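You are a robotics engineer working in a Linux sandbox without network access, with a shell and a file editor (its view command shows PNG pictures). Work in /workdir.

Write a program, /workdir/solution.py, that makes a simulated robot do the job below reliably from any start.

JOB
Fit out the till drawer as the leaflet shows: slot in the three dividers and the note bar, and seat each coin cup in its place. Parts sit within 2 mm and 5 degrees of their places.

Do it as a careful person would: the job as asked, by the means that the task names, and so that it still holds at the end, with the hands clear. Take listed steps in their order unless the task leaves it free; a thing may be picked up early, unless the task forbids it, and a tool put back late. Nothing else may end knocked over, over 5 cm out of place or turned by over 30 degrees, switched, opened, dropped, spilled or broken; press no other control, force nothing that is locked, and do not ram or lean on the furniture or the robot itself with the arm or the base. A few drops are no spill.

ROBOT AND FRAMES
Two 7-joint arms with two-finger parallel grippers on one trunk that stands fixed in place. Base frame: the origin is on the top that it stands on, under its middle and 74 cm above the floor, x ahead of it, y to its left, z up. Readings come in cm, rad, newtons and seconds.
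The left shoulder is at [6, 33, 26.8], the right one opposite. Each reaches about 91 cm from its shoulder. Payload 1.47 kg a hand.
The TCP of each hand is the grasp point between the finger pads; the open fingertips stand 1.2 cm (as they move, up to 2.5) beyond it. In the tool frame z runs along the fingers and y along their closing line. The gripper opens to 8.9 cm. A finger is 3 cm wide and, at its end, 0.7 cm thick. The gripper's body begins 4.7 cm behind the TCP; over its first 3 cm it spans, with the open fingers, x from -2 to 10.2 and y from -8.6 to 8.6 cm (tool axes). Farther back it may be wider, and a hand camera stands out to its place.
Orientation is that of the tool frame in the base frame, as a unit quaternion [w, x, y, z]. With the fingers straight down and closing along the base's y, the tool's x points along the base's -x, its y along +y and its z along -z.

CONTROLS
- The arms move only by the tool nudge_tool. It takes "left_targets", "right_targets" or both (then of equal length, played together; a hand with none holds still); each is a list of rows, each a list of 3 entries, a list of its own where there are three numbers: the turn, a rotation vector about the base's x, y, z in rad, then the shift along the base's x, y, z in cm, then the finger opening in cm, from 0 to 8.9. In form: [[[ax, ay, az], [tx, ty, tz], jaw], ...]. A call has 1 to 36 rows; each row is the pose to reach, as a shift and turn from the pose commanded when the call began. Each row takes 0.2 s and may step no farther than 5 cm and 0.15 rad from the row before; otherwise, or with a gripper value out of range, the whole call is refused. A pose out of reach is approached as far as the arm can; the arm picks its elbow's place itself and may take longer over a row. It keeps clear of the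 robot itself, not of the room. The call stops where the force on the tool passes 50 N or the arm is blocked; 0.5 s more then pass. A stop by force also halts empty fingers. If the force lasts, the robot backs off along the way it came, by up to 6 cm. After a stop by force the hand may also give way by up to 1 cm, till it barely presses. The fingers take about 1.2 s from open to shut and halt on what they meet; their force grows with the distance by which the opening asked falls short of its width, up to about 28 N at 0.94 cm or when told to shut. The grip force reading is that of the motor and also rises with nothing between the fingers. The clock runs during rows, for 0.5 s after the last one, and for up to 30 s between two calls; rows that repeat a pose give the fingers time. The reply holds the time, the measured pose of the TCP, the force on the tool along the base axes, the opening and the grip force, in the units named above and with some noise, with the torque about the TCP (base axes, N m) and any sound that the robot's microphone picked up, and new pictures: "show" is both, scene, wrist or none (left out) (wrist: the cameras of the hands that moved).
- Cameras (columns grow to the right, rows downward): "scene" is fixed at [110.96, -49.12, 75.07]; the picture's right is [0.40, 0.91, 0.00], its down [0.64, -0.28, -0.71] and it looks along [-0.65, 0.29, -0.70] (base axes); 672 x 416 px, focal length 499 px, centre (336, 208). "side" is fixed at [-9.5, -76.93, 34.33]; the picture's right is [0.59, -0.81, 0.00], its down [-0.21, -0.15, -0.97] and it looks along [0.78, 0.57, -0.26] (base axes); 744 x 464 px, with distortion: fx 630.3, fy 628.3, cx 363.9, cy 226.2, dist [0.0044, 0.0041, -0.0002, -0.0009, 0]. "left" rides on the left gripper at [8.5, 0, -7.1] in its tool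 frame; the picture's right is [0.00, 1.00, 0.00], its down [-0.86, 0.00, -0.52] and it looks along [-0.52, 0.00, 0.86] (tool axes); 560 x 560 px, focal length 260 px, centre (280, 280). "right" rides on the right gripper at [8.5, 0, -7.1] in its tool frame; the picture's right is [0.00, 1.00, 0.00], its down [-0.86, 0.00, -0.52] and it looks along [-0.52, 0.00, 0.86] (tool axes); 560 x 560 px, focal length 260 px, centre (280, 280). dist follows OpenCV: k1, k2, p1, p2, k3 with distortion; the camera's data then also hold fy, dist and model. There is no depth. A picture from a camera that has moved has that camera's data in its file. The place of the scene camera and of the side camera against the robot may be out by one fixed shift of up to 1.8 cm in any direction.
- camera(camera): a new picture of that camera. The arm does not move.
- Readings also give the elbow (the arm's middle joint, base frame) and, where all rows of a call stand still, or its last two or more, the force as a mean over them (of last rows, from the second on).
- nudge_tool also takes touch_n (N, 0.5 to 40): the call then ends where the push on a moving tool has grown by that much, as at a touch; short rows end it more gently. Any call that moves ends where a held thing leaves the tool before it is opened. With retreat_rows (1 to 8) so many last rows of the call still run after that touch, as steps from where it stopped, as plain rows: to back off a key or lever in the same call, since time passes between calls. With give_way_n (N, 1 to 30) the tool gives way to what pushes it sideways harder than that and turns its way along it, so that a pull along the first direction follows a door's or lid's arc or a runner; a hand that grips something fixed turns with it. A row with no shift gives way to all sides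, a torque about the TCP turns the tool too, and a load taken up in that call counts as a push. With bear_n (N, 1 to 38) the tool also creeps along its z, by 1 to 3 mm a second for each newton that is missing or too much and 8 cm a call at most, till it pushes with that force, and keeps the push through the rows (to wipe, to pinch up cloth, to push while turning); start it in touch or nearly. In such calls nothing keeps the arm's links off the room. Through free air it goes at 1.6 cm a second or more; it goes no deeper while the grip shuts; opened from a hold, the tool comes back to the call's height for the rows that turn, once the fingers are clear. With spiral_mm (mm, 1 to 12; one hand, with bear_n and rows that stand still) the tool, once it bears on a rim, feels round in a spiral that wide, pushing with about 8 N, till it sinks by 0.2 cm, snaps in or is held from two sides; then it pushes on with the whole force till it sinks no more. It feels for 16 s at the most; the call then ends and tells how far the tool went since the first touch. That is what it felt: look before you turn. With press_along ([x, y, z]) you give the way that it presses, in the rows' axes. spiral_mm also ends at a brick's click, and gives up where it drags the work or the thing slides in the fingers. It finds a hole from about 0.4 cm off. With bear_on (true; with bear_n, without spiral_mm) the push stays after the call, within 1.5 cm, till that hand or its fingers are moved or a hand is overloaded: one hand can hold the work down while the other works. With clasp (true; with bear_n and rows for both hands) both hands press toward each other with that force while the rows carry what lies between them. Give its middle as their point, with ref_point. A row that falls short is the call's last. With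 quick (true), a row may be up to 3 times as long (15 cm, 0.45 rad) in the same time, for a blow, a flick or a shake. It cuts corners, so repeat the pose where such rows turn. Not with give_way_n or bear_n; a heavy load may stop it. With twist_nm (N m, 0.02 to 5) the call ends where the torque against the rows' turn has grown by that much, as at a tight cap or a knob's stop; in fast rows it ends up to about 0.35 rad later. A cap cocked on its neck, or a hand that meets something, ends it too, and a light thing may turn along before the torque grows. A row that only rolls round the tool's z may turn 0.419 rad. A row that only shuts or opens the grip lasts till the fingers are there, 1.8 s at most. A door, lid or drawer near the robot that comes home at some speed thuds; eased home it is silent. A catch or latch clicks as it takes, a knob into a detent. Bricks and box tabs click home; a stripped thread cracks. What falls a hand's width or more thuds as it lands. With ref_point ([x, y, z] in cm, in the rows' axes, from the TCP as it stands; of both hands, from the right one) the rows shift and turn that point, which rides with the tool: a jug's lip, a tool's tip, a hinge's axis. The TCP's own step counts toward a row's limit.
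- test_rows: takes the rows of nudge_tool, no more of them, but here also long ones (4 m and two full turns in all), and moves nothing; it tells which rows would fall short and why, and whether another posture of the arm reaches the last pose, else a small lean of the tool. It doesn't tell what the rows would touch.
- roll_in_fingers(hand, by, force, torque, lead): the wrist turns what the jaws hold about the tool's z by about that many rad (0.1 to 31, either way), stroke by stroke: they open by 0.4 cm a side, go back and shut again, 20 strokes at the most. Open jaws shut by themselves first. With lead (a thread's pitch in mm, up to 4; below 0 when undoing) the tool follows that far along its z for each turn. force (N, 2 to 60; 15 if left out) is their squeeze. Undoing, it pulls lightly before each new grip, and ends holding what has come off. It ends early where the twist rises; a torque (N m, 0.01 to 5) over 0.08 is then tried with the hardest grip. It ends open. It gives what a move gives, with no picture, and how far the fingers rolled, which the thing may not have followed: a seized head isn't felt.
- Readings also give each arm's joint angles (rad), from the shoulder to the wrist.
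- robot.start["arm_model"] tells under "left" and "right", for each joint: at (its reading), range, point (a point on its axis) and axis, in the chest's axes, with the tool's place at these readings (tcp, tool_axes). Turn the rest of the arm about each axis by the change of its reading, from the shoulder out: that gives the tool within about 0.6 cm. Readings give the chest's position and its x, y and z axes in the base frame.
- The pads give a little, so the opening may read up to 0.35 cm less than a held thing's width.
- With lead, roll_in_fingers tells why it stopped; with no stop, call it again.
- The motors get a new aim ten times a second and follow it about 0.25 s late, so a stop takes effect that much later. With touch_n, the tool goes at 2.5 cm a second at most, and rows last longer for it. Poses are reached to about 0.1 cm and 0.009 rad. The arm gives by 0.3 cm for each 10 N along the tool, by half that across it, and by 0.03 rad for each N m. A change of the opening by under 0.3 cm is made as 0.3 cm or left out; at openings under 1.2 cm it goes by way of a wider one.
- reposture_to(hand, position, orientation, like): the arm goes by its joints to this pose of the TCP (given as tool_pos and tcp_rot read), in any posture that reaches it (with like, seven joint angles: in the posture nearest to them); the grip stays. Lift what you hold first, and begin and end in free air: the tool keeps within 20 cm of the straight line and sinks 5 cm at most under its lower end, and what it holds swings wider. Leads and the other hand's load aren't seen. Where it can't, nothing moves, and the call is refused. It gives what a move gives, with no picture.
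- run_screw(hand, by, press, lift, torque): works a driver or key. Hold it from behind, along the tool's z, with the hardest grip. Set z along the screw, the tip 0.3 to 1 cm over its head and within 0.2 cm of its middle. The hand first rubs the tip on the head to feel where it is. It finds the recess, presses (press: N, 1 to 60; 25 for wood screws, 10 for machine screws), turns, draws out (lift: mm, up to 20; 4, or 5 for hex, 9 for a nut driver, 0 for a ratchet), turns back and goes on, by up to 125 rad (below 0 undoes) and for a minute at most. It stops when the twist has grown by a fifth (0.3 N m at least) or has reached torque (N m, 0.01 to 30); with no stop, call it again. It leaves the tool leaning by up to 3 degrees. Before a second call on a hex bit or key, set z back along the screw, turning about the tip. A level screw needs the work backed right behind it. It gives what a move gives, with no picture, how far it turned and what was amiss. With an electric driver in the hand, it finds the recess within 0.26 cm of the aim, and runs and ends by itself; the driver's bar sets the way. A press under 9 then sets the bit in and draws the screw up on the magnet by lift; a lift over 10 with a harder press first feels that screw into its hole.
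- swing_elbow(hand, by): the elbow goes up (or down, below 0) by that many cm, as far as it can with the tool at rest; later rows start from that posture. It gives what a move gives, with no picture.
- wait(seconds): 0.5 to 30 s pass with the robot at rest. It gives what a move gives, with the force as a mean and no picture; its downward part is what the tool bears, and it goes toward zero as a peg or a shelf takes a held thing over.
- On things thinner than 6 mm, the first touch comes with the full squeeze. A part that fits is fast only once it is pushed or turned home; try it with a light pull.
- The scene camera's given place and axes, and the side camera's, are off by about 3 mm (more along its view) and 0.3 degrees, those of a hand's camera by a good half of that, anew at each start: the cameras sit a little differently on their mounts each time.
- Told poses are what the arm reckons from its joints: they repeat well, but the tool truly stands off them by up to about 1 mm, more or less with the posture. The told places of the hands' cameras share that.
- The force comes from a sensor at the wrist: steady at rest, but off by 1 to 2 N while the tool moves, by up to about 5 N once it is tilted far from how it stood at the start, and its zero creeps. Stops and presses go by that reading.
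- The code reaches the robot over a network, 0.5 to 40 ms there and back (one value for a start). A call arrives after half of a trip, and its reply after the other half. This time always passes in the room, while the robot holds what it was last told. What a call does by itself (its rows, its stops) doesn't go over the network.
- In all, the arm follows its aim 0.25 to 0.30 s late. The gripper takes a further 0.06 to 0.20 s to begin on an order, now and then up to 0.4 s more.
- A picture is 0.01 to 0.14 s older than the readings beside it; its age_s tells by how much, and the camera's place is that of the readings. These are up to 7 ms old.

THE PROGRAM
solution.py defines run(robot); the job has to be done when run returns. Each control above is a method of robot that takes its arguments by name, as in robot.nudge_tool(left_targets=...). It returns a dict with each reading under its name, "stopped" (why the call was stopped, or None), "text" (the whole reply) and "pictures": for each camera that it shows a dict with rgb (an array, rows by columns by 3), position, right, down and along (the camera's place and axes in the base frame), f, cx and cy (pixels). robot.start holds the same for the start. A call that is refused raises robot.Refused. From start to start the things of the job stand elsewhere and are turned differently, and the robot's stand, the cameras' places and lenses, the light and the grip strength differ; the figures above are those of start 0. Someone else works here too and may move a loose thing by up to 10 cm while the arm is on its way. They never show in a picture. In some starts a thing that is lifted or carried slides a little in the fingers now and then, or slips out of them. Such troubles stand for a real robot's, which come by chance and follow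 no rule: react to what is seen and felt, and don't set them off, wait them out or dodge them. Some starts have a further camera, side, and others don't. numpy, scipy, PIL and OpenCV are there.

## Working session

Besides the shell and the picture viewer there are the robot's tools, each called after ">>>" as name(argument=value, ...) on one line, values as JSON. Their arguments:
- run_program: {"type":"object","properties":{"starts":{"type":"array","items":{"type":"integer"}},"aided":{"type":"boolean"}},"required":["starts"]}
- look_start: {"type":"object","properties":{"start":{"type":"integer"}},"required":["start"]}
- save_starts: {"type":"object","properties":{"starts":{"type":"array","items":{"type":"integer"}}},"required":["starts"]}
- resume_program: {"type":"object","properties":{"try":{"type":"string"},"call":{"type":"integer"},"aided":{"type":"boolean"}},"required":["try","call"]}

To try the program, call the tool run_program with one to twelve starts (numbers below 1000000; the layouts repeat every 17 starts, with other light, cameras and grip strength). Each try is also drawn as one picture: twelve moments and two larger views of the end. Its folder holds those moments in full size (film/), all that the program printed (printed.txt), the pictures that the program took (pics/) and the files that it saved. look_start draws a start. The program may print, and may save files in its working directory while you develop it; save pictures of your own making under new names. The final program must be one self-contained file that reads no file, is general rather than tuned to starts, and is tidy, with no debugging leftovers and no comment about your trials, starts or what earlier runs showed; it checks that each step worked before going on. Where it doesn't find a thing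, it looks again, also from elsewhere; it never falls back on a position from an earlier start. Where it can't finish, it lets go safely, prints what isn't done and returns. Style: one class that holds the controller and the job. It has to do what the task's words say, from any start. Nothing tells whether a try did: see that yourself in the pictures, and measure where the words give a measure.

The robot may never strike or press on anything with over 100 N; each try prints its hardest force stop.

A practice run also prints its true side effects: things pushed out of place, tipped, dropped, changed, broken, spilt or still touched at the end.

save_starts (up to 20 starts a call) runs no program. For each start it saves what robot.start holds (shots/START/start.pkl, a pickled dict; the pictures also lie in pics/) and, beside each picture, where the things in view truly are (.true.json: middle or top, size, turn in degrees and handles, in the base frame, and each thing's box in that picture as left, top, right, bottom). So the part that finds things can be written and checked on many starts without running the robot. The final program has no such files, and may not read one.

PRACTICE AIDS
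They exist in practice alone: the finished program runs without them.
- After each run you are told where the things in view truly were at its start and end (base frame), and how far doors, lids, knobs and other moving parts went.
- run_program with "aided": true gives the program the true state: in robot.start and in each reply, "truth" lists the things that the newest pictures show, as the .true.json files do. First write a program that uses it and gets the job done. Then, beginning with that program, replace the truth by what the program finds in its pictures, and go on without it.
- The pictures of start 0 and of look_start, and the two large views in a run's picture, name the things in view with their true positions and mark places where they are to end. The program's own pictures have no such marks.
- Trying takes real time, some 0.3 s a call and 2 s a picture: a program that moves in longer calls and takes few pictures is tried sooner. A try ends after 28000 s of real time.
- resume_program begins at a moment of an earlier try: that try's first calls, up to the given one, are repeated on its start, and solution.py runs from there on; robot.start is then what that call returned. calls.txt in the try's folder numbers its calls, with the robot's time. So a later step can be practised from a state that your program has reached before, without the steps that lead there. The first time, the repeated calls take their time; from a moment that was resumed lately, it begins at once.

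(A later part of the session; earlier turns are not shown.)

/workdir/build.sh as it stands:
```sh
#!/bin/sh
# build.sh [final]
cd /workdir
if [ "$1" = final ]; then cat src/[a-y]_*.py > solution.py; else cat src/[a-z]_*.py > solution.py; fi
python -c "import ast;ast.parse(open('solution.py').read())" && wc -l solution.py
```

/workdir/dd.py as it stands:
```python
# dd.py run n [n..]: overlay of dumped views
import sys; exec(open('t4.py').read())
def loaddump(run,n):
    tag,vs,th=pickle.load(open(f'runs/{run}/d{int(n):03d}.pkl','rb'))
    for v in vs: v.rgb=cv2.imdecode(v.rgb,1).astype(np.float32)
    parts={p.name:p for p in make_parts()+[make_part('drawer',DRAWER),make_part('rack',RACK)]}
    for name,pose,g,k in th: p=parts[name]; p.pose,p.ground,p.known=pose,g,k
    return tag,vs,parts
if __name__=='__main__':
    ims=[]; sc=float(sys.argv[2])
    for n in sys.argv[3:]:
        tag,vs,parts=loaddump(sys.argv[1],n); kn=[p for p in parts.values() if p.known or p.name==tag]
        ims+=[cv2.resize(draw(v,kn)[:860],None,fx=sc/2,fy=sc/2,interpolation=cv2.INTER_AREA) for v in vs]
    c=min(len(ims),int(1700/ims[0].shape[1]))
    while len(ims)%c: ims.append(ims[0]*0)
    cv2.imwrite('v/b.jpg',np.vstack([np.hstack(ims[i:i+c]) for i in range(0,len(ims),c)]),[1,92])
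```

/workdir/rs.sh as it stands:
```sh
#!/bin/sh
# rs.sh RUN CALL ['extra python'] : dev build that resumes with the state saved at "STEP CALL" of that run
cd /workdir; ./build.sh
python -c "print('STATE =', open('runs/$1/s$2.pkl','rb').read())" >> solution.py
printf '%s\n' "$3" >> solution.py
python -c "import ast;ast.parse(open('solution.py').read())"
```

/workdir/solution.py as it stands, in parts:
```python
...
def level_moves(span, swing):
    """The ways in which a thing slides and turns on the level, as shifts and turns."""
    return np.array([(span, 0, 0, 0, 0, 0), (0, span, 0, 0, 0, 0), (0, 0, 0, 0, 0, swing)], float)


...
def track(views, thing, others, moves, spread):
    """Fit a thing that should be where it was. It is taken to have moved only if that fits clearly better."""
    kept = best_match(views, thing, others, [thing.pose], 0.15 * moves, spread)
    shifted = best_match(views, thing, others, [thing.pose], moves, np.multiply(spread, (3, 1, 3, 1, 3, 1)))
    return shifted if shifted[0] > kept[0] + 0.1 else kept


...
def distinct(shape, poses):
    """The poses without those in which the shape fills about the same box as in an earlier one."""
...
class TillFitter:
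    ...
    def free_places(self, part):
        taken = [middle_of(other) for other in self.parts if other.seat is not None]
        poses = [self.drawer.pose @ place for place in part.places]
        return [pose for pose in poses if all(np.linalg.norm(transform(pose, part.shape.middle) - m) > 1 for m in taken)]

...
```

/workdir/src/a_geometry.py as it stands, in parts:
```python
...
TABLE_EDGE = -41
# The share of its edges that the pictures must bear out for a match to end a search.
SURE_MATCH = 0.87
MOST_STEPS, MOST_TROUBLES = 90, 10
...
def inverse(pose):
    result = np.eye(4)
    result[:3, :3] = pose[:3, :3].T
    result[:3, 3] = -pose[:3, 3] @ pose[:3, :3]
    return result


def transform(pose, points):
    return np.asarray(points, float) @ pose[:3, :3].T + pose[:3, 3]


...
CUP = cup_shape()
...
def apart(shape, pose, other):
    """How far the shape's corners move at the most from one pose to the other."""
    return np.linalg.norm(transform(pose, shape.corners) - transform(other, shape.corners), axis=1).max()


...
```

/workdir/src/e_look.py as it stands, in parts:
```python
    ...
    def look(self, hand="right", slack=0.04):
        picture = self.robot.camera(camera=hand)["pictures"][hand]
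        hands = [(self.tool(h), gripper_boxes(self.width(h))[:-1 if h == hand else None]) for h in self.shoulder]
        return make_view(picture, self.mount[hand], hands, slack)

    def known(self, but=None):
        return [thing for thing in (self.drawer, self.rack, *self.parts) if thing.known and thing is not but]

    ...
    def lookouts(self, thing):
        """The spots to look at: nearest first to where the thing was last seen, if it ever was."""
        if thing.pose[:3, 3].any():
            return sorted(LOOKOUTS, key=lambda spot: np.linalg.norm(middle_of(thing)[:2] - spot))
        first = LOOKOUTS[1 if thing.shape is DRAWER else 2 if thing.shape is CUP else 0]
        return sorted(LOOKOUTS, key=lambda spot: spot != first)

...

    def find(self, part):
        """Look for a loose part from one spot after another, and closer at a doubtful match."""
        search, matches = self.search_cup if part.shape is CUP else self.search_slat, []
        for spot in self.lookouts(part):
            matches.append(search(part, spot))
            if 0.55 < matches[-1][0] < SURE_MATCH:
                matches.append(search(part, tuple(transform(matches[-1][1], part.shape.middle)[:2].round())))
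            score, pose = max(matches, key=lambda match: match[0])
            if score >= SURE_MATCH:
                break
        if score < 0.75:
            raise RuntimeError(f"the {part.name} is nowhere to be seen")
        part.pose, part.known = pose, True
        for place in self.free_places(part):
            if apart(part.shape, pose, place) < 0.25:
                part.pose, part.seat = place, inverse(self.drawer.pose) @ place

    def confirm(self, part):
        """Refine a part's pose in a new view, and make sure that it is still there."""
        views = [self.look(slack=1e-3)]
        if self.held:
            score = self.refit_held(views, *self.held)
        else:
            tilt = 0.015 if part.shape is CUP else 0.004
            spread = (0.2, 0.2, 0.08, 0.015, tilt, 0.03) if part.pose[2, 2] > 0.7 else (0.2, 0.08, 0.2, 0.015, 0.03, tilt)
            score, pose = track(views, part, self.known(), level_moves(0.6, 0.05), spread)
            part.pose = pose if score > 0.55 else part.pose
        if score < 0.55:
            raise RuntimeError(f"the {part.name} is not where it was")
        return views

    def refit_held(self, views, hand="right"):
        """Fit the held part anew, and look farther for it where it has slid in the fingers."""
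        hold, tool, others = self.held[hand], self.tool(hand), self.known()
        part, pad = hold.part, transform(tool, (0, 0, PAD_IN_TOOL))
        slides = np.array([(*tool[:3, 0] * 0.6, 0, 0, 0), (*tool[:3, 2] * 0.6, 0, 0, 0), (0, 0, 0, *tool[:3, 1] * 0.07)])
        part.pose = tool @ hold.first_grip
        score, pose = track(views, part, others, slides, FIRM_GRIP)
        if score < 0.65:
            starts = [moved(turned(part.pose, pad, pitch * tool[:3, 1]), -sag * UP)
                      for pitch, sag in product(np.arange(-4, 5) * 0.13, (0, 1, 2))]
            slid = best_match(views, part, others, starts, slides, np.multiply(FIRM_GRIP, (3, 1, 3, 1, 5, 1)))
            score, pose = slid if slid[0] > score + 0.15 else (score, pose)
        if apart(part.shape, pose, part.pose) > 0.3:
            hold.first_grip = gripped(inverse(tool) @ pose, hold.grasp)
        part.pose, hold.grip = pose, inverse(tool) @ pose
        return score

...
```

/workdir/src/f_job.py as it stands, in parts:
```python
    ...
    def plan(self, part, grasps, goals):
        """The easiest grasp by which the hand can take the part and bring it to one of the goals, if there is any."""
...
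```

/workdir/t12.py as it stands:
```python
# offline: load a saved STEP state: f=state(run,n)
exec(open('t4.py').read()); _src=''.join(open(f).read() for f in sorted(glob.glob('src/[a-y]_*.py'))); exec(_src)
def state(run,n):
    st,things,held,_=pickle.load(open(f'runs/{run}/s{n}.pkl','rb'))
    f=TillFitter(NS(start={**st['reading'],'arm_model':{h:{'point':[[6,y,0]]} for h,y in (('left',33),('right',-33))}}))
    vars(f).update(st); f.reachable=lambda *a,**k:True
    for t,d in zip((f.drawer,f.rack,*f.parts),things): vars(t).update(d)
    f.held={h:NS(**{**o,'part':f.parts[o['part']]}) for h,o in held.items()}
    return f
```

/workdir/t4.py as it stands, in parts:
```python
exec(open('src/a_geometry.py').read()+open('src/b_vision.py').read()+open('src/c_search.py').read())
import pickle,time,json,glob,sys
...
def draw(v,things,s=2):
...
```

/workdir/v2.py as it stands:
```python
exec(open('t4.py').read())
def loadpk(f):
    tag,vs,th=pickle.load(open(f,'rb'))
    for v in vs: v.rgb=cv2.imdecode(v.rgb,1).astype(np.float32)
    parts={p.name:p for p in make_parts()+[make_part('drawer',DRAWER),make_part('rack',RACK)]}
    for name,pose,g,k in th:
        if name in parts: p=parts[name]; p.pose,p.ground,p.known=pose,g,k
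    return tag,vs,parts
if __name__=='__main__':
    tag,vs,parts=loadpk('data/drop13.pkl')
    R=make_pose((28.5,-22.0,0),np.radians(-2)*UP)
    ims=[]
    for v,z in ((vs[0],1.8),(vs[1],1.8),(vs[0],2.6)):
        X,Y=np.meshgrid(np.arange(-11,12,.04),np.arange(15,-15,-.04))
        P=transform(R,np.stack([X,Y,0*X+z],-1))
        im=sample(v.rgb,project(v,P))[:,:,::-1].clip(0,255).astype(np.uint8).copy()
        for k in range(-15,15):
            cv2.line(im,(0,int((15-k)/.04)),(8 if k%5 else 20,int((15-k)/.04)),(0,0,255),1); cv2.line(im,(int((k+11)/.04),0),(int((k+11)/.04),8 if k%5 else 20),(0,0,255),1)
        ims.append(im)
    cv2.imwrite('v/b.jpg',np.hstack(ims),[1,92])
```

```bash
cd /workdir; sed -n '248p' runs/020_start16/calls.txt | cut -c1-80; grep -n "^248\|^247\|^249" runs/020_start16/calls.txt | cut -c1-80; grep -B3 "STEP 248" runs/020_start16/dev.txt | cut -c1-60; ./rs.sh 020_start16 248 'CHANCE=[0,0,0,0,1,1,1];SEED=1'
```

```text
248 593.1 s camera
247:247 593.1 s nudge_tool
248:248 593.1 s camera
249:249 612.1 s nudge_tool
[585] search_slat: second note divider (36, -21) 0.79 [ 33.1
[593] travel: [ 27. -22.  19.] [ 0.9 -0.9 -0.4  2.8 -0.3  1.
[593] search_slat: second note divider (28, -21) 0.92 [ 33.2
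STEP 248
[593] search_slat: note bar (28, -21) 0.89 [ 36.31 -21.78   
STEP 248
1714 solution.py
```

>>> resume_program(try="020_start16", call=248)

```text
start 16: the program ran to its end; ended at 1399 s after 375 calls; force stops 0; side effects: none; picture: runs/021_start16/film.png
truly, at the start (base frame, cm): till drawer middle [53.9, -23.3, 2.8], turned -174.0 degrees; walnut coin divider middle [26.4, -21.8, 2.9], turned 91.0 degrees; birch note divider middle [22.1, -21.9, 2.9], turned 91.0 degrees; birch note divider middle [30.7, -21.8, 2.9], turned -89.0 degrees; walnut note bar middle [35.1, -21.7, 3.5], turned 91.0 degrees; red coin cup middle [73.6, -11.0, 3.6], turned 157.0 degrees; yellow coin cup middle [78.3, -33.4, 3.6], turned -40.0 degrees; blue coin cup middle [73.2, -23.5, 3.6], turned -113.0 degrees; till drawer leaflet middle [44.0, 16.3, 13.3], turned 6.0 degrees; divider parts board middle [28.6, -21.8, 1.3], turned 1.0 degrees; coin cup board middle [76.1, -22.3, 0.6], turned 3.0 degrees
truly, at the end (base frame, cm): till drawer middle [53.9, -23.3, 2.8], turned -174.0 degrees; walnut coin divider middle [53.5, -19.1, 2.9], turned 6.0 degrees; birch note divider middle [57.9, -23.9, 2.9], turned -84.0 degrees; birch note divider middle [50.2, -24.7, 2.9], turned -84.0 degrees; walnut note bar middle [54.5, -28.2, 5.2], turned 6.0 degrees; red coin cup middle [60.9, -15.3, 3.0], turned -174.0 degrees; yellow coin cup middle [53.3, -16.1, 3.0], turned 6.0 degrees; blue coin cup middle [45.5, -16.8, 3.0], turned -174.0 degrees; coin cup board middle [76.1, -22.3, 0.6], turned 3.0 degrees; till drawer leaflet middle [44.0, 16.3, 13.3], turned 6.0 degrees; divider parts board middle [28.7, -21.7, 1.3], turned 0.0 degrees
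the second note divider is not where it was
the red cup slipped out of the fingers
the yellow cup slipped out of the fingers
the blue cup slipped out of the fingers
```

```bash
cd /workdir; cat > lg.sh <<'EOF'
#!/bin/sh
# lg.sh RUN [from-pattern] : the notable lines of a run
awk -v p="${2:-.}" '$0~p{f=1} f' runs/$1/dev.txt | awk '/^STEP/{s=$2;next} {print s, $0}' | grep '!!\|real\|DROP\|drag\|finger_rest\|search_\|plan.*w [0-9]\|choose: None\|Error\|File' | sed 's/|.* d/ d/; s/ note divider/ note/' | cut -c1-125
EOF
chmod +x lg.sh; ./lg.sh 021_start16
```

```text
248 [593] finger_rest: [-0.1  4.  -0. ] [ 33.2 -22.7   5.6]
248 [607] drag: second note F [-0.3, -0.7, 0.3]
260 [633] search_slat: second note (28, -21) 0.69 [ 32.69 -20.11   2.92] [103.8   1.9 -89.3] d1
260 [647] search_slat: second note (33, -20) 0.82 [ 32.74 -20.08   2.63] [104.7   0.  -90. ] d2
260 [661] search_slat: second note (40, -31) 0.86 [ 32.74 -20.01   2.51] [104.9  -1.3 -89.3] d3
260 [661] search_slat: second note (33, -20) 0.82 [ 32.74 -20.08   2.63] [104.7   0.  -90. ] d4
260 [684] search_slat: second note (40, -9) 0.81 [ 32.69 -20.03   2.61] [105.    0.3 -90.1] d5
260 [684] search_slat: second note (33, -20) 0.82 [ 32.74 -20.08   2.63] [104.7   0.  -90. ] d6
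260 [706] search_slat: second note (20, -9) 0.74 [ 32.68 -20.12   2.78] [ 95.3  -0.2 -90. ] d7
260 [706] search_slat: second note (33, -20) 0.82 [ 32.74 -20.08   2.63] [104.7   0.  -90. ] d8
260 [730] search_slat: second note (53, -19) 0.64 [ 35.61 -21.44   3.51] [-135.9   -1.5   89.2] d9
260 [753] search_slat: second note (36, -21) 0.79 [ 32.75 -20.05   2.67] [104.6  -0.1 -89.9] d10
260 [768] search_slat: second note (65, -31) 0.44 [ 33.01 -22.77   2.74] [105.2   0.  -89.4] d11
260 [790] search_slat: second note (65, -9) 0.57 [51.21  6.28  2.54] [-143.5    1.4    7.7] d12
260 [807] search_slat: second note (51, 6) 0.43 [ 32.87 -22.49   2.8 ] [104.9  -0.9 -88.7] d13
260 [830] search_slat: second note (77, -22) 0.55 [ 79.28 -20.46   1.02] [-89.9  -0.3  92.4] d14
260 [851] search_slat: second note (79, -20) 0.56 [ 79.28 -20.45   0.99] [-90.2  -0.5  92.5] d15
260 [867] search_slat: second note (84, -31) 0.37 [ 84.11 -41.34   2.11] [148.8  -0.  179.7] d16
260 [890] search_slat: second note (84, -10) 0.55 [ 79.26 -20.26   0.84] [82.3  1.1 92.1] d17
345 [890] search_slat: note bar (28, -21) 0.94 [ 36.35 -21.75   3.48] [-0.8  0.1 90.6] d18
345 [890] finger_rest: [-0.1  4.  -0. ] [ 32.7 -20.    5.4]
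345 [926] drag: second note F [-0.5, -0.3, 0.4]
356 [953] search_slat: second note (28, -21) 0.89 [ 32.65 -16.64   2.68] [104.5   0.3 -90.1] d19
360 [953] search_slat: note bar (28, -21) 0.93 [ 36.34 -21.71   3.51] [  0.8  -0.4 -89.5] d20
360 [953] plan: second note tool [-10.5   0.7   2.1] z [ 0.   -0.97  0.25] w 4.5/6.1
369 [1009] !! confirm: the second note is not where it was  d24
402 [1068] plan: second note tool [0.1 0.  4.2] z [-0.1  0.  -1. ] w 0.6/2.4
441 [1137] search_slat: note bar (28, -21) 0.91 [ 36.31 -21.77   3.61] [  0.7   1.3 -89.2] d33
445 [1137] plan: note bar tool [-0.   0.   2.2] z [ 0.  0. -1.] w 1.2/3.0
493 [1198] search_cup: red cup (77, -22) 0.94 [ 73.66 -11.     3.69] [ 0.3 -0.1 67.3]
497 [1198] search_cup: yellow cup (77, -22) 0.98 [ 78.25 -33.39   3.59] [ 0.2  0.2 50. ]
497 [1198] search_cup: blue cup (77, -22) 0.96 [ 73.26 -23.51   3.55] [ -0.   -0.5 -23.6]
497 [1198] plan: red cup tool [-0.3  0.   3.8] z [ 0.29  0.   -0.96] w 0.5/1.9
506 DROP red cup at row 8 of 9
506 [1222] !! nudge: the red cup slipped out of the fingers  d48
514 [1238] search_cup: red cup (65, -9) 0.83 [ 60.98 -15.32   3.05] [-0.2  0.5 95.7] d49
514 [1245] search_cup: red cup (61, -15) 0.87 [ 61.   -15.39   3.1 ] [ 0.  -0.1 95.6] d50
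514 [1252] search_cup: red cup (53, -19) 0.94 [ 60.95 -15.41   3.1 ] [ 0.1  0.6 95.4] d51
526 [1261] search_cup: yellow cup (84, -31) 0.96 [ 78.29 -33.4    3.56] [-0.2  0.5 50. ] d52
530 [1269] search_cup: blue cup (77, -22) 0.98 [ 73.3  -23.51   3.59] [  0.1   0.5 156.4] d53
534 [1269] plan: yellow cup tool [-0.3  0.   3.8] z [ 0.29  0.   -0.96] w 0.5/1.9
542 DROP yellow cup at row 1 of 14
542 [1285] !! nudge: the yellow cup slipped out of the fingers  d56
551 [1302] search_cup: yellow cup (77, -22) 0.97 [ 78.66 -33.13   3.58] [ 0.1  0.2 49.1]
555 [1302] search_cup: blue cup (77, -22) 0.97 [ 73.28 -23.52   3.59] [ -0.   -0.4 -23.7]
555 [1302] plan: yellow cup tool [-0.3  0.   3.8] z [ 0.29  0.   -0.96] w 0.5/1.9
576 [1332] plan: blue cup tool [-0.1  0.   3.9] z [ 0.1  0.  -1. ] w 0.5/1.9
584 DROP blue cup at row 2 of 16
584 [1348] !! nudge: the blue cup slipped out of the fingers  d65
592 [1361] search_cup: blue cup (65, -31) 0.93 [ 73.31 -23.48   3.6 ] [ -0.3  -0.4 -29.7]
596 [1361] plan: blue cup tool [-0.1  0.   3.9] z [ 0.1  0.  -1. ] w 0.5/1.9
617 real 1086 cpu 241
```

```bash
cd /workdir; grep -B8 -A14 '!! confirm' runs/021_start16/dev.txt | grep -v STEP | cut -c1-160; python dd.py 021_start16 0.75 23 24
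```

```text
[976] confirm: second note divider [ 32.66 -16.62   2.63] [104.9   0.  -90. ] 0.74 d21
[981] feel_to: short 0.07 F [-0.5, -0.2, 0.4] T [0.03, -0.09, 0.0] w 6.04 
[981] confirm: second note divider [ 32.54 -16.66   2.61] [105.2   0.1 -90.3] 0.77 d22
[983] set_jaw: right 0.0 -> 4.44 F [-0.5, -0.4, 0.9] [-0.6, -0.1, 1.0]
[994] travel: [ 41. -26.  16.] [ 0.7  0.  -0.8  2.3  0.5  1.3 -2.3] roll -1.7
[1003] confirm: second note divider [ 38.11 -17.11  21.04] [112.7 -34.6 108.6] 0.57 d23
[1009] feel_to: short 0.09 F [-0.4, -0.3, -0.6] T [0.01, -0.09, -0.06] w 4.4 
[1009] !! confirm: the second note divider is not where it was | None w 4.4 [ 41.08 -25.57  15.76] [0.714, 0.017, -0.801, 2.278, 0.508, 1.307, -2.283] d24
[1011] set_jaw: left 3.6 -> 3.6 F [-0.4, -0.3, -0.6] [-0.2, -0.1, 1.0]
[1030] travel: [ 53. -19.  26.] [ 0.2  0.1  0.1  1.9 -0.   1.2  0.3] roll 0.3
[1039] travel: [ 41. -25.  16.] [ 0.3  0.  -0.4  2.3  0.5  1.3 -2.3] roll -1.7
[1048] confirm: second note divider [ 37.93 -17.03  20.88] [112.5 -33.7 109.2] 0.64 d25
[1055] feel_to: short 0.04 F [-0.6, -0.2, -0.5] T [0.0, -0.11, -0.07] w 4.4 
[1055] confirm: second note divider [ 37.92 -17.02  20.79] [112.5 -33.5 109.1] 0.72 d26
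[1056] set_jaw: left 0.0 -> 0.6 F [-0.6, 0.0, -0.1] [0.2, -0.4, 1.4]
[1057] set_jaw: right 5.6 -> 5.68 F [-0.3, -0.4, 0.2] [0.0, 0.0, 1.4]
[1068] plan: second note divider tool [0.1 0.  4.2] z [-0.1  0.  -1. ] w 0.6/2.4
[1076] confirm: second note divider [ 37.98 -16.97  20.82] [  1.3 -33.8 109.3] 0.83 d27
[1081] feel_to: short 0.05 F [-0.4, -0.6, 0.2] T [0.07, -0.1, -0.07] w 2.36 
```

View /workdir/v/b.jpg

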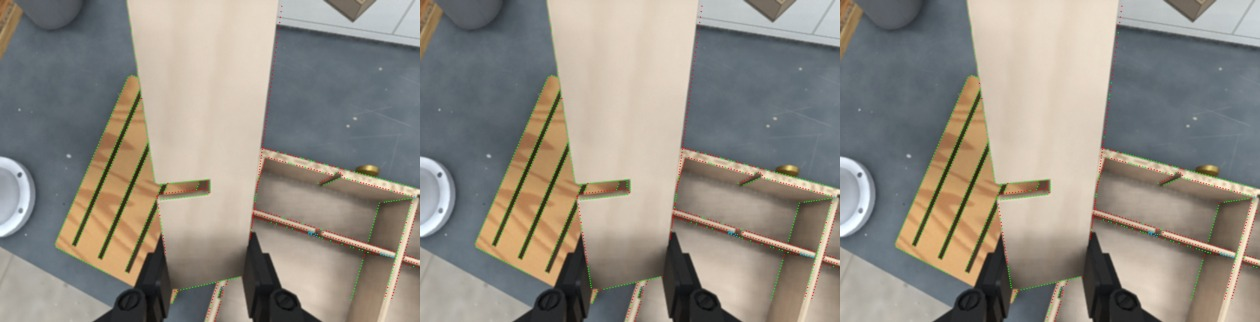

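```bash
cd /workdir; python - <<'EOF'
p='src/e_look.py'; s=open(p).read()
old=s[s.index("    def find(self, part):"):s.index("    def refit_held(")]
new='''    def find(self, part):
        """Look for a loose part from one spot after another, and closer at a doubtful match.

        The search ends at a very good match, or at two fair ones that agree.
        """
        search, matches = self.search_cup if part.shape is CUP else self.search_slat, {}
        for spot in self.lookouts(part):
            score, pose = matches[spot] = search(part, spot)
            closer = tuple(transform(pose, part.shape.middle)[:2].round())
            if 0.6 < score < SURE_MATCH and closer not in matches:
                matches[closer] = search(part, closer)
            score, pose = max(matches.values(), key=lambda match: match[0])
            fair = [other for agreed, other in matches.values() if agreed > FAIR_MATCH]
            if score >= SURE_MATCH or len(list(distinct(part.shape, fair))) < len(fair):
                break
        if score < FAIR_MATCH - 0.05:
            raise RuntimeError(f"the {part.name} is nowhere to be seen")
        part.pose, part.known = pose, True
        for place in self.free_places(part):
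            if apart(part.shape, pose, place) < 0.25:
                part.pose, part.seat = place, inverse(self.drawer.pose) @ place

    def confirm(self, part):
        """Refine a part's pose in a new view, and make sure that it is still there."""
        views = [self.look(slack=1e-3)]
        if self.held:
            there = self.refit_held(views, *self.held) > 0.4
        else:
            tilt = 0.015 if part.shape is CUP else 0.004
            upright = part.pose[2, 2] > 0.7
            spread = (0.2, 0.2, 0.08, 0.015, tilt, 0.03) if upright else (0.2, 0.08, 0.2, 0.015, 0.03, tilt)
            score, pose = track(views, part, self.known(), level_moves(0.6, 0.05), spread)
            there = score > 0.55
            part.pose = pose if there else part.pose
        if not there:
            raise RuntimeError(f"the {part.name} is not where it was")
        return views

'''
s=s.replace(old,new); open(p,'w').write(s)
p='src/a_geometry.py'; s=open(p).read()
s=s.replace('''# The share of its edges that the pictures must bear out for a match to end a search.
SURE_MATCH = 0.87''','''# The shares of a part's edges that the pictures bear out at a fair match and at a very good one.
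FAIR_MATCH, SURE_MATCH = 0.8, 0.87'''); open(p,'w').write(s)
EOF
./build.sh; echo 'CHANCE=[0,0,0,0,.8,.8,.8];SEED=2;EARLY=0' >> solution.py
```

```text
1721 solution.py
```

>>> run_program(starts=[2,7,10,14])

```text
start 2: the program ran to its end; ended at 537 s after 333 calls; force stops 0; side effects: none; picture: runs/022_start2/film.png
truly, at the start (base frame, cm): till drawer middle [55.0, -15.0, 2.8], turned -4.0 degrees; walnut coin divider middle [27.5, -23.3, 2.9], turned 94.0 degrees; birch note divider middle [23.2, -23.6, 2.9], turned 94.0 degrees; birch note divider middle [31.8, -23.0, 2.9], turned -86.0 degrees; walnut note bar middle [36.2, -22.7, 3.5], turned 94.0 degrees; red coin cup middle [81.6, -12.8, 3.6], turned 130.0 degrees; yellow coin cup middle [72.2, -35.4, 3.3], turned -18.0 degrees; blue coin cup middle [78.4, -22.6, 3.6], turned 2.0 degrees; till drawer leaflet middle [57.1, 13.7, 13.3], turned 3.0 degrees; divider parts board middle [29.7, -23.1, 1.3], turned 4.0 degrees
truly, at the end (base frame, cm): till drawer middle [55.0, -15.1, 2.8], turned -4.0 degrees; walnut coin divider middle [54.7, -19.2, 2.9], turned 176.0 degrees; birch note divider middle [51.2, -13.8, 2.9], turned 86.0 degrees; birch note divider middle [58.9, -14.3, 2.9], turned 86.0 degrees; walnut note bar middle [55.3, -10.1, 5.2], turned 176.0 degrees; red coin cup middle [46.8, -21.9, 3.0], turned -4.0 degrees; yellow coin cup middle [54.5, -22.4, 3.0], turned -4.0 degrees; blue coin cup middle [62.3, -22.9, 3.0], turned 176.0 degrees; till drawer leaflet middle [57.1, 13.7, 13.3], turned 3.0 degrees; coin cup board middle [78.4, -22.6, 0.6], turned 2.0 degrees; divider parts board middle [29.6, -23.2, 1.3], turned 4.0 degrees
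the red cup slipped out of the fingers
the yellow cup slipped out of the fingers
the blue cup slipped out of the fingers

start 7: the program ran to its end; ended at 421 s after 277 calls; force stops 0; side effects: none; picture: runs/022_start7/film.png
truly, at the start (base frame, cm): till drawer middle [54.9, -17.9, 2.8], turned -1.0 degrees; walnut coin divider middle [25.8, -21.8, 2.9], turned 107.0 degrees; birch note divider middle [21.7, -23.0, 2.9], turned 107.0 degrees; birch note divider middle [29.9, -20.5, 2.9], turned -73.0 degrees; walnut note bar middle [34.1, -19.2, 3.5], turned 107.0 degrees; red coin cup middle [73.7, -11.4, 3.6], turned 4.0 degrees; yellow coin cup middle [75.3, -31.8, 3.6], turned -143.0 degrees; blue coin cup middle [74.8, -20.2, 3.6], turned -77.0 degrees; till drawer leaflet middle [52.8, 16.2, 13.3], turned 6.0 degrees; divider parts board middle [27.9, -21.1, 1.3], turned 17.0 degrees
truly, at the end (base frame, cm): till drawer middle [55.0, -17.9, 2.8], turned -1.0 degrees; walnut coin divider middle [54.9, -22.1, 2.9], turned -1.0 degrees; birch note divider middle [58.9, -17.0, 2.9], turned 89.0 degrees; birch note divider middle [51.1, -16.8, 2.9], turned 89.0 degrees; walnut note bar middle [55.1, -12.9, 5.2], turned 179.0 degrees; red coin cup middle [47.0, -25.0, 3.0], turned -1.0 degrees; yellow coin cup middle [54.9, -25.2, 3.0], turned -1.0 degrees; blue coin cup middle [62.7, -25.4, 3.0], turned 179.0 degrees; coin cup board middle [77.7, -22.1, 0.6], turned 5.0 degrees; divider parts board middle [27.9, -21.1, 1.3], turned 17.0 degrees; till drawer leaflet middle [52.8, 16.2, 13.3], turned 6.0 degrees
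the right hand did not get to [ 73.8 -13.1  11.9]
the yellow cup slipped out of the fingers
the blue cup slipped out of the fingers

start 10: the program ran to its end; ended at 1691 s after 753 calls; force stops 0; side effects: none; picture: runs/022_start10/film.png
truly, at the start (base frame, cm): till drawer middle [55.9, -15.5, 2.8], turned -3.0 degrees; walnut coin divider middle [27.2, -21.0, 2.9], turned 82.0 degrees; birch note divider middle [23.0, -20.4, 2.9], turned 82.0 degrees; birch note divider middle [31.5, -21.6, 2.9], turned -98.0 degrees; walnut note bar middle [35.8, -22.3, 3.5], turned 82.0 degrees; red coin cup middle [83.7, -11.9, 3.1], turned 96.0 degrees; yellow coin cup middle [71.3, -35.9, 3.2], turned -161.0 degrees; blue coin cup middle [80.3, -22.1, 3.6], turned -137.0 degrees; coin cup board middle [77.2, -22.1, 0.6], turned 5.0 degrees; till drawer leaflet middle [43.5, 17.4, 13.3], turned 7.0 degrees; divider parts board middle [29.4, -21.3, 1.3], turned -8.0 degrees
truly, at the end (base frame, cm): till drawer middle [56.2, -14.5, 2.8], turned -6.0 degrees; walnut coin divider middle [55.8, -18.7, 2.9], turned -6.0 degrees; birch note divider middle [52.4, -13.1, 2.9], turned 84.0 degrees; birch note divider middle [60.2, -13.9, 2.9], turned 84.0 degrees; walnut note bar middle [56.6, -9.5, 5.2], turned -6.0 degrees; red coin cup middle [55.1, -15.5, 4.2], turned -9.0 degrees; yellow coin cup middle [55.5, -21.8, 3.0], turned 174.0 degrees; blue coin cup middle [63.2, -22.6, 3.0], turned 175.0 degrees; coin cup board middle [77.2, -22.1, 0.6], turned 6.0 degrees; till drawer leaflet middle [43.5, 17.4, 13.3], turned 7.0 degrees; divider parts board middle [29.4, -21.3, 1.3], turned -8.0 degrees
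the blue cup slipped out of the fingers
the red cup slipped out of the fingers
the fingers missed the red cup
the fingers missed the red cup
the fingers missed the red cup
the fingers missed the red cup
the fingers missed the red cup
the fingers missed the red cup
the fingers missed the red cup
the fingers missed the red cup
Not done: red cup

start 14: the program ran to its end; ended at 397 s after 261 calls; force stops 0; side effects: none; picture: runs/022_start14/film.png
truly, at the start (base frame, cm): till drawer middle [54.5, -15.0, 2.8], turned 0.0 degrees; walnut coin divider middle [27.3, -22.6, 2.9], turned 96.0 degrees; birch note divider middle [23.0, -23.0, 2.9], turned 96.0 degrees; birch note divider middle [31.5, -22.1, 2.9], turned -84.0 degrees; walnut note bar middle [35.9, -21.7, 3.5], turned 96.0 degrees; red coin cup middle [80.9, -10.6, 3.6], turned 106.0 degrees; yellow coin cup middle [70.4, -36.8, 3.3], turned 40.0 degrees; blue coin cup middle [82.1, -20.7, 3.6], turned -159.0 degrees; till drawer leaflet middle [58.9, 16.4, 13.3], turned -9.0 degrees; divider parts board middle [29.4, -22.3, 1.3], turned 6.0 degrees
truly, at the end (base frame, cm): till drawer middle [54.5, -14.9, 2.8], turned 0.0 degrees; walnut coin divider middle [54.5, -19.1, 2.9], turned 0.0 degrees; birch note divider middle [58.4, -13.9, 2.9], turned 90.0 degrees; birch note divider middle [50.6, -13.9, 2.9], turned 90.0 degrees; walnut note bar middle [54.5, -9.9, 5.2], turned -180.0 degrees; red coin cup middle [46.8, -22.3, 3.0], turned 0.0 degrees; yellow coin cup middle [54.6, -22.2, 3.0], turned -180.0 degrees; blue coin cup middle [62.4, -22.2, 3.0], turned 0.0 degrees; divider parts board middle [29.3, -22.3, 1.3], turned 6.0 degrees; coin cup board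 middle [77.4, -23.2, 0.6], turned -4.0 degrees; till drawer leaflet middle [58.9, 16.4, 13.3], turned -9.0 degrees
the yellow cup slipped out of the fingers
the blue cup slipped out of the fingers
```

```bash
cd /workdir; ./lg.sh 022_start2 DROP | grep -v plan; echo; ./lg.sh 022_start7 "search_cup" | head -12;  grep -B3 '!! move' runs/022_start7/dev.txt | cut -c1-200; echo;  ./lg.sh 022_start10 "DROP red" | head -24; grep -B5 -m1 '!! grip' runs/022_start10/dev.txt | cut -c1-140
```

```text
 DROP red cup at row 4 of 22
 [205] !! nudge: the red cup slipped out of the fingers  d28
154 [221] search_cup: red cup (65, -9) 0.95 [ 70.77 -15.9    3.13] [  0.3 -17.7   2.2]
158 [228] search_cup: yellow cup (65, -31) 0.95 [ 72.17 -35.52   3.38] [-13.6  -5.   73.3] d29
162 [236] search_cup: blue cup (77, -22) 0.97 [ 78.37 -22.71   3.62] [ 0.1  0.3 92.1] d30
198 DROP yellow cup at row 11 of 22
198 [285] !! nudge: the yellow cup slipped out of the fingers  d40
206 [300] search_cup: yellow cup (65, -31) 0.96 [ 67.47 -31.07   2.48] [-0.1 -0.8 -4.7]
210 [308] search_cup: blue cup (77, -22) 0.97 [ 78.38 -22.72   3.63] [ 0.1  0.2 92.1] d41
247 [365] choose: None
247 DROP blue cup at row 19 of 22
247 [371] !! nudge: the blue cup slipped out of the fingers  d50
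255 [397] search_cup: blue cup (28, -21) 0.41 [ 39.3  -22.12   5.17] [-113.7   -3.3   67.5] d51
255 [414] search_cup: blue cup (40, -9) 0.83 [ 39.48 -22.44   5.37] [85.1  0.6 64.8] d52
255 [432] search_cup: blue cup (39, -22) 0.77 [ 39.39 -22.45   5.48] [86.6  2.5 65.6] d53
255 [442] search_cup: blue cup (20, -9) 0.00 [ 32.4  -16.81  11.89] [   0.3    0.1 -149.5] d54
255 [452] search_cup: blue cup (40, -31) 0.83 [ 39.46 -22.4    5.51] [85.8  0.1 65.8] d55
294 [475] choose: None
294 [475] choose: None
300 [496] search_cup: blue cup (28, -21) 0.96 [ 28.6  -16.78   4.22] [-0.2 -0.2 45.7]
327 real 647 cpu 89

 [185] search_cup: red cup (77, -22) 0.97 [ 73.76 -11.39   3.61] [-0.5 -0.8 94.6]
137 [185] search_cup: yellow cup (77, -22) 0.97 [ 75.4  -31.75   3.67] [  0.1  -0.1 127.5]
137 [185] search_cup: blue cup (77, -22) 0.97 [ 74.9  -20.18   3.63] [ 0.   0.2 13.5]
137 [194] plan: red cup tool [-0.2  0.   3.9] z [ 0.2   0.   -0.98] w 0.5/1.9
137 [198] !! move: the right hand did not get to [ 73.8 -13.1  11.9]  d26
146 [214] search_cup: red cup (65, -9) 0.98 [ 73.78 -11.41   3.65] [-0.1  0.7 94.6]
150 [223] search_cup: yellow cup (84, -31) 0.97 [ 75.39 -31.8    3.67] [  0.4   0.5 127.4] d27
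154 [230] search_cup: blue cup (77, -22) 0.97 [ 74.91 -20.18   3.59] [-0.1  0.2 13.5] d28
158 [230] plan: red cup tool [-0.2  0.   3.9] z [ 0.2   0.   -0.98] w 0.5/1.9
179 [258] plan: yellow cup tool [0.2 0.  3.9] z [-0.2   0.   -0.98] w 0.5/1.9
187 DROP yellow cup at row 8 of 12
187 [274] !! nudge: the yellow cup slipped out of the fingers  d37
[185] search_cup: blue cup (77, -22) 0.97 [ 74.9  -20.18   3.63] [ 0.   0.2 13.5]
STEP 137
[194] plan: red cup tool [-0.2  0.   3.9] z [ 0.2   0.   -0.98] w 0.5/1.9
[198] !! move: the right hand did not get to [ 73.8 -13.1  11.9] | None w 1.83 [ 71.07 -14.38  27.98] [0.19, 0.986, 0.077, 0.415, 0.126, 1.73, 1.583] d26

 DROP red cup at row 14 of 22
 [322] !! nudge: the red cup slipped out of the fingers  d43
224 [346] search_cup: red cup (53, -19) 0.81 [ 55.53 -16.79   5.8 ] [119.2 -48.9   3.4] d44
224 [365] search_cup: red cup (56, -17) 0.83 [ 55.54 -16.82   5.83] [118.6 -48.8   4.1] d45
238 [376] finger_rest: [-4.  -0.3  0. ] [ 55.5 -16.8  12.9]
238 [398] drag: red cup F [0.1, 0.0, 0.2]
250 [419] search_cup: red cup (53, -19) 0.85 [ 55.72 -16.49   5.79] [115.4 -53.3   8.6] d46
250 [436] search_cup: red cup (56, -16) 0.81 [ 55.72 -16.5    5.8 ] [115.1 -52.7   9. ] d47
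264 [446] finger_rest: [3.4 4.1 0. ] [ 55.7 -16.5  12.6]
264 [468] drag: red cup F [0.0, 0.1, -0.1]
274 [487] search_cup: red cup (53, -19) 0.83 [ 55.74 -16.49   5.81] [114.8 -53.4   9.3] d48
274 [504] search_cup: red cup (56, -16) 0.81 [ 55.73 -16.51   5.81] [114.5 -53.    9.7] d49
290 [514] finger_rest: [ 0.2 -1.5  0. ] [ 55.7 -16.5  12.6]
290 [536] drag: red cup F [0.1, 0.3, 0.5]
302 [556] search_cup: red cup (53, -19) 0.82 [ 56.36 -15.99   5.18] [ 81.5 -44.9  62.9] d50
302 [574] search_cup: red cup (56, -16) 0.83 [ 56.37 -16.01   5.16] [ 81.2 -44.5  63.2] d51
316 [584] finger_rest: [1.8 3.6 0. ] [ 56.4 -16.   12. ]
316 [612] drag: red cup F [-0.1, 0.0, 0.3]
328 [634] search_cup: red cup (53, -19) 0.69 [ 56.82 -14.45   4.14] [90.2 -5.5 57.3] d52
328 [652] search_cup: red cup (57, -14) 0.79 [ 56.65 -14.7    4.12] [90.5  1.8 57.8] d53
328 [668] search_cup: red cup (65, -9) 0.53 [ 56.57 -14.69   4.22] [94.7 10.4 62.6] d54
328 [684] search_cup: red cup (65, -31) 0.64 [ 55.77 -14.15   4.39] [-85.9   0.1  57.4] d55
328 [701] search_cup: red cup (56, -14) 0.76 [ 56.65 -14.72   4.14] [90.3  2.2 57.7] d56
328 [718] search_cup: red cup (40, -9) 0.47 [ 57.4  -14.67   4.73] [77.8 -5.5 61.7] d57
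[1230] confirm: red cup [ 55.03 -16.63   4.2 ] [90.8 -0.2 78.2] 0.83 d80
[1235] feel_to: short 0.03 F [-0.1, -0.2, 1.7] T [-0.01, -0.12, -0.01] w 7.2 
[1235] confirm: red cup [ 54.99 -16.62   4.15] [90.6  0.2 77.9] 0.86 d81
[1241] set_jaw: right 0.0 -> 6.19 F [-0.8, -3.1, 4.8] [-0.2, 0.4, -0.8]
[1242] set_jaw: right 7.2 -> 7.27 F [0.3, -0.2, 1.8] [-0.2, 0.4, -0.9]
[1244] !! grip: the fingers missed the red cup | None w 7.27 [ 57.77 -17.25  12.32] [-0.206, 0.738, 0.609, 1.407, -0.185, 1.463, 0.599] d82
```

```bash
cd /workdir; python - <<'EOF'
exec(open('v2.py').read().split("if __name__")[0])
ims=[]
for run,n,k in (('022_start2',52,1),('022_start10',45,1),('022_start10',45,2),('022_start10',53,1),('022_start10',80,0),('022_start10',81,0)):
    tag,vs,parts=loadpk(f'runs/{run}/d{n:03d}.pkl')
    kn=[p for p in parts.values() if p.known]
    ims.append(cv2.resize(draw(vs[k],kn)[100:800,200:950],None,fx=.65,fy=.65,interpolation=cv2.INTER_AREA))
cv2.imwrite('v/b.jpg',np.vstack([np.hstack(ims[:3]),np.hstack(ims[3:])]),[1,92])
EOF
./lg.sh 022_start10 "DROP red" | tail -32 | grep -v "search_cup.* 0\.[0-6]" | cut -c1-110
```

```text
500 [1084] search_cup: red cup (53, -19) 0.88 [ 56.78 -14.46   4.14] [90.2 -0.9 67.2] d76
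507 [1094] finger_rest: [1.5 3.7 0. ] [ 56.8 -14.5   9.9]
507 [1114] drag: red cup F [0.3, 0.6, 0.8]
517 [1134] search_cup: red cup (53, -19) 0.75 [ 56.97 -14.21   4.12] [90.2 -5.8 71.8] d77
533 [1164] finger_rest: [-2.7 -3.3  0. ] [ 56.9 -14.4  10. ]
533 [1183] drag: red cup F [0.0, 0.3, 0.6]
545 [1206] search_cup: red cup (53, -19) 0.87 [ 54.95 -16.61   4.16] [90.4 -0.6 77.7] d79
552 [1218] plan: red cup tool [0.  2.6 2.9] z [ 0.   -0.92 -0.38] w 5.4/7.2
552 [1244] !! grip: the fingers missed the red cup  d82
570 [1268] search_cup: red cup (53, -19) 0.88 [ 54.96 -16.55   4.17] [90.5 -0.7 79.1] d83
579 [1279] plan: red cup tool [0.  2.6 2.9] z [ 0.   -0.92 -0.38] w 5.4/7.2
579 [1304] !! grip: the fingers missed the red cup  d86
597 [1330] search_cup: red cup (53, -19) 0.87 [ 54.95 -16.5    4.18] [90.6 -0.7 80.2] d87
606 [1340] plan: red cup tool [0.  2.6 2.9] z [ 0.   -0.92 -0.38] w 5.4/7.2
606 [1368] !! grip: the fingers missed the red cup  d90
624 [1394] search_cup: red cup (53, -19) 0.88 [ 54.96 -16.34   4.16] [90.5 -0.8 80.4] d91
633 [1405] plan: red cup tool [0.  2.6 2.4] z [ 0.   -0.92 -0.38] w 5.4/7.2
633 [1436] !! grip: the fingers missed the red cup  d94
653 [1464] search_cup: red cup (53, -19) 0.89 [ 54.93 -15.94   4.11] [90.3 -1.2 82.4] d95
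660 [1474] plan: red cup tool [0.  2.6 1.7] z [ 0.   -0.92 -0.38] w 5.4/7.2
660 [1503] !! grip: the fingers missed the red cup  d98
678 [1526] search_cup: red cup (53, -19) 0.89 [ 54.99 -15.9    4.13] [90.4 -1.6 83.8] d99
685 [1536] plan: red cup tool [0.  2.6 1.7] z [ 0.   -0.92 -0.38] w 5.4/7.2
685 [1564] !! grip: the fingers missed the red cup  d102
705 [1590] search_cup: red cup (53, -19) 0.88 [ 54.95 -15.79   4.17] [90.6 -0.9 84. ] d103
712 [1602] plan: red cup tool [0.  2.6 1.7] z [ 0.   -0.92 -0.38] w 5.4/7.2
712 [1629] !! grip: the fingers missed the red cup  d106
730 [1653] search_cup: red cup (53, -19) 0.90 [ 54.99 -15.67   4.1 ] [90.1 -0.8 84.3] d107
739 [1664] plan: red cup tool [0.  2.6 2.9] z [ 0.   -0.92 -0.38] w 5.4/7.2
739 [1690] !! grip: the fingers missed the red cup  d110
739 real 2061 cpu 441
```

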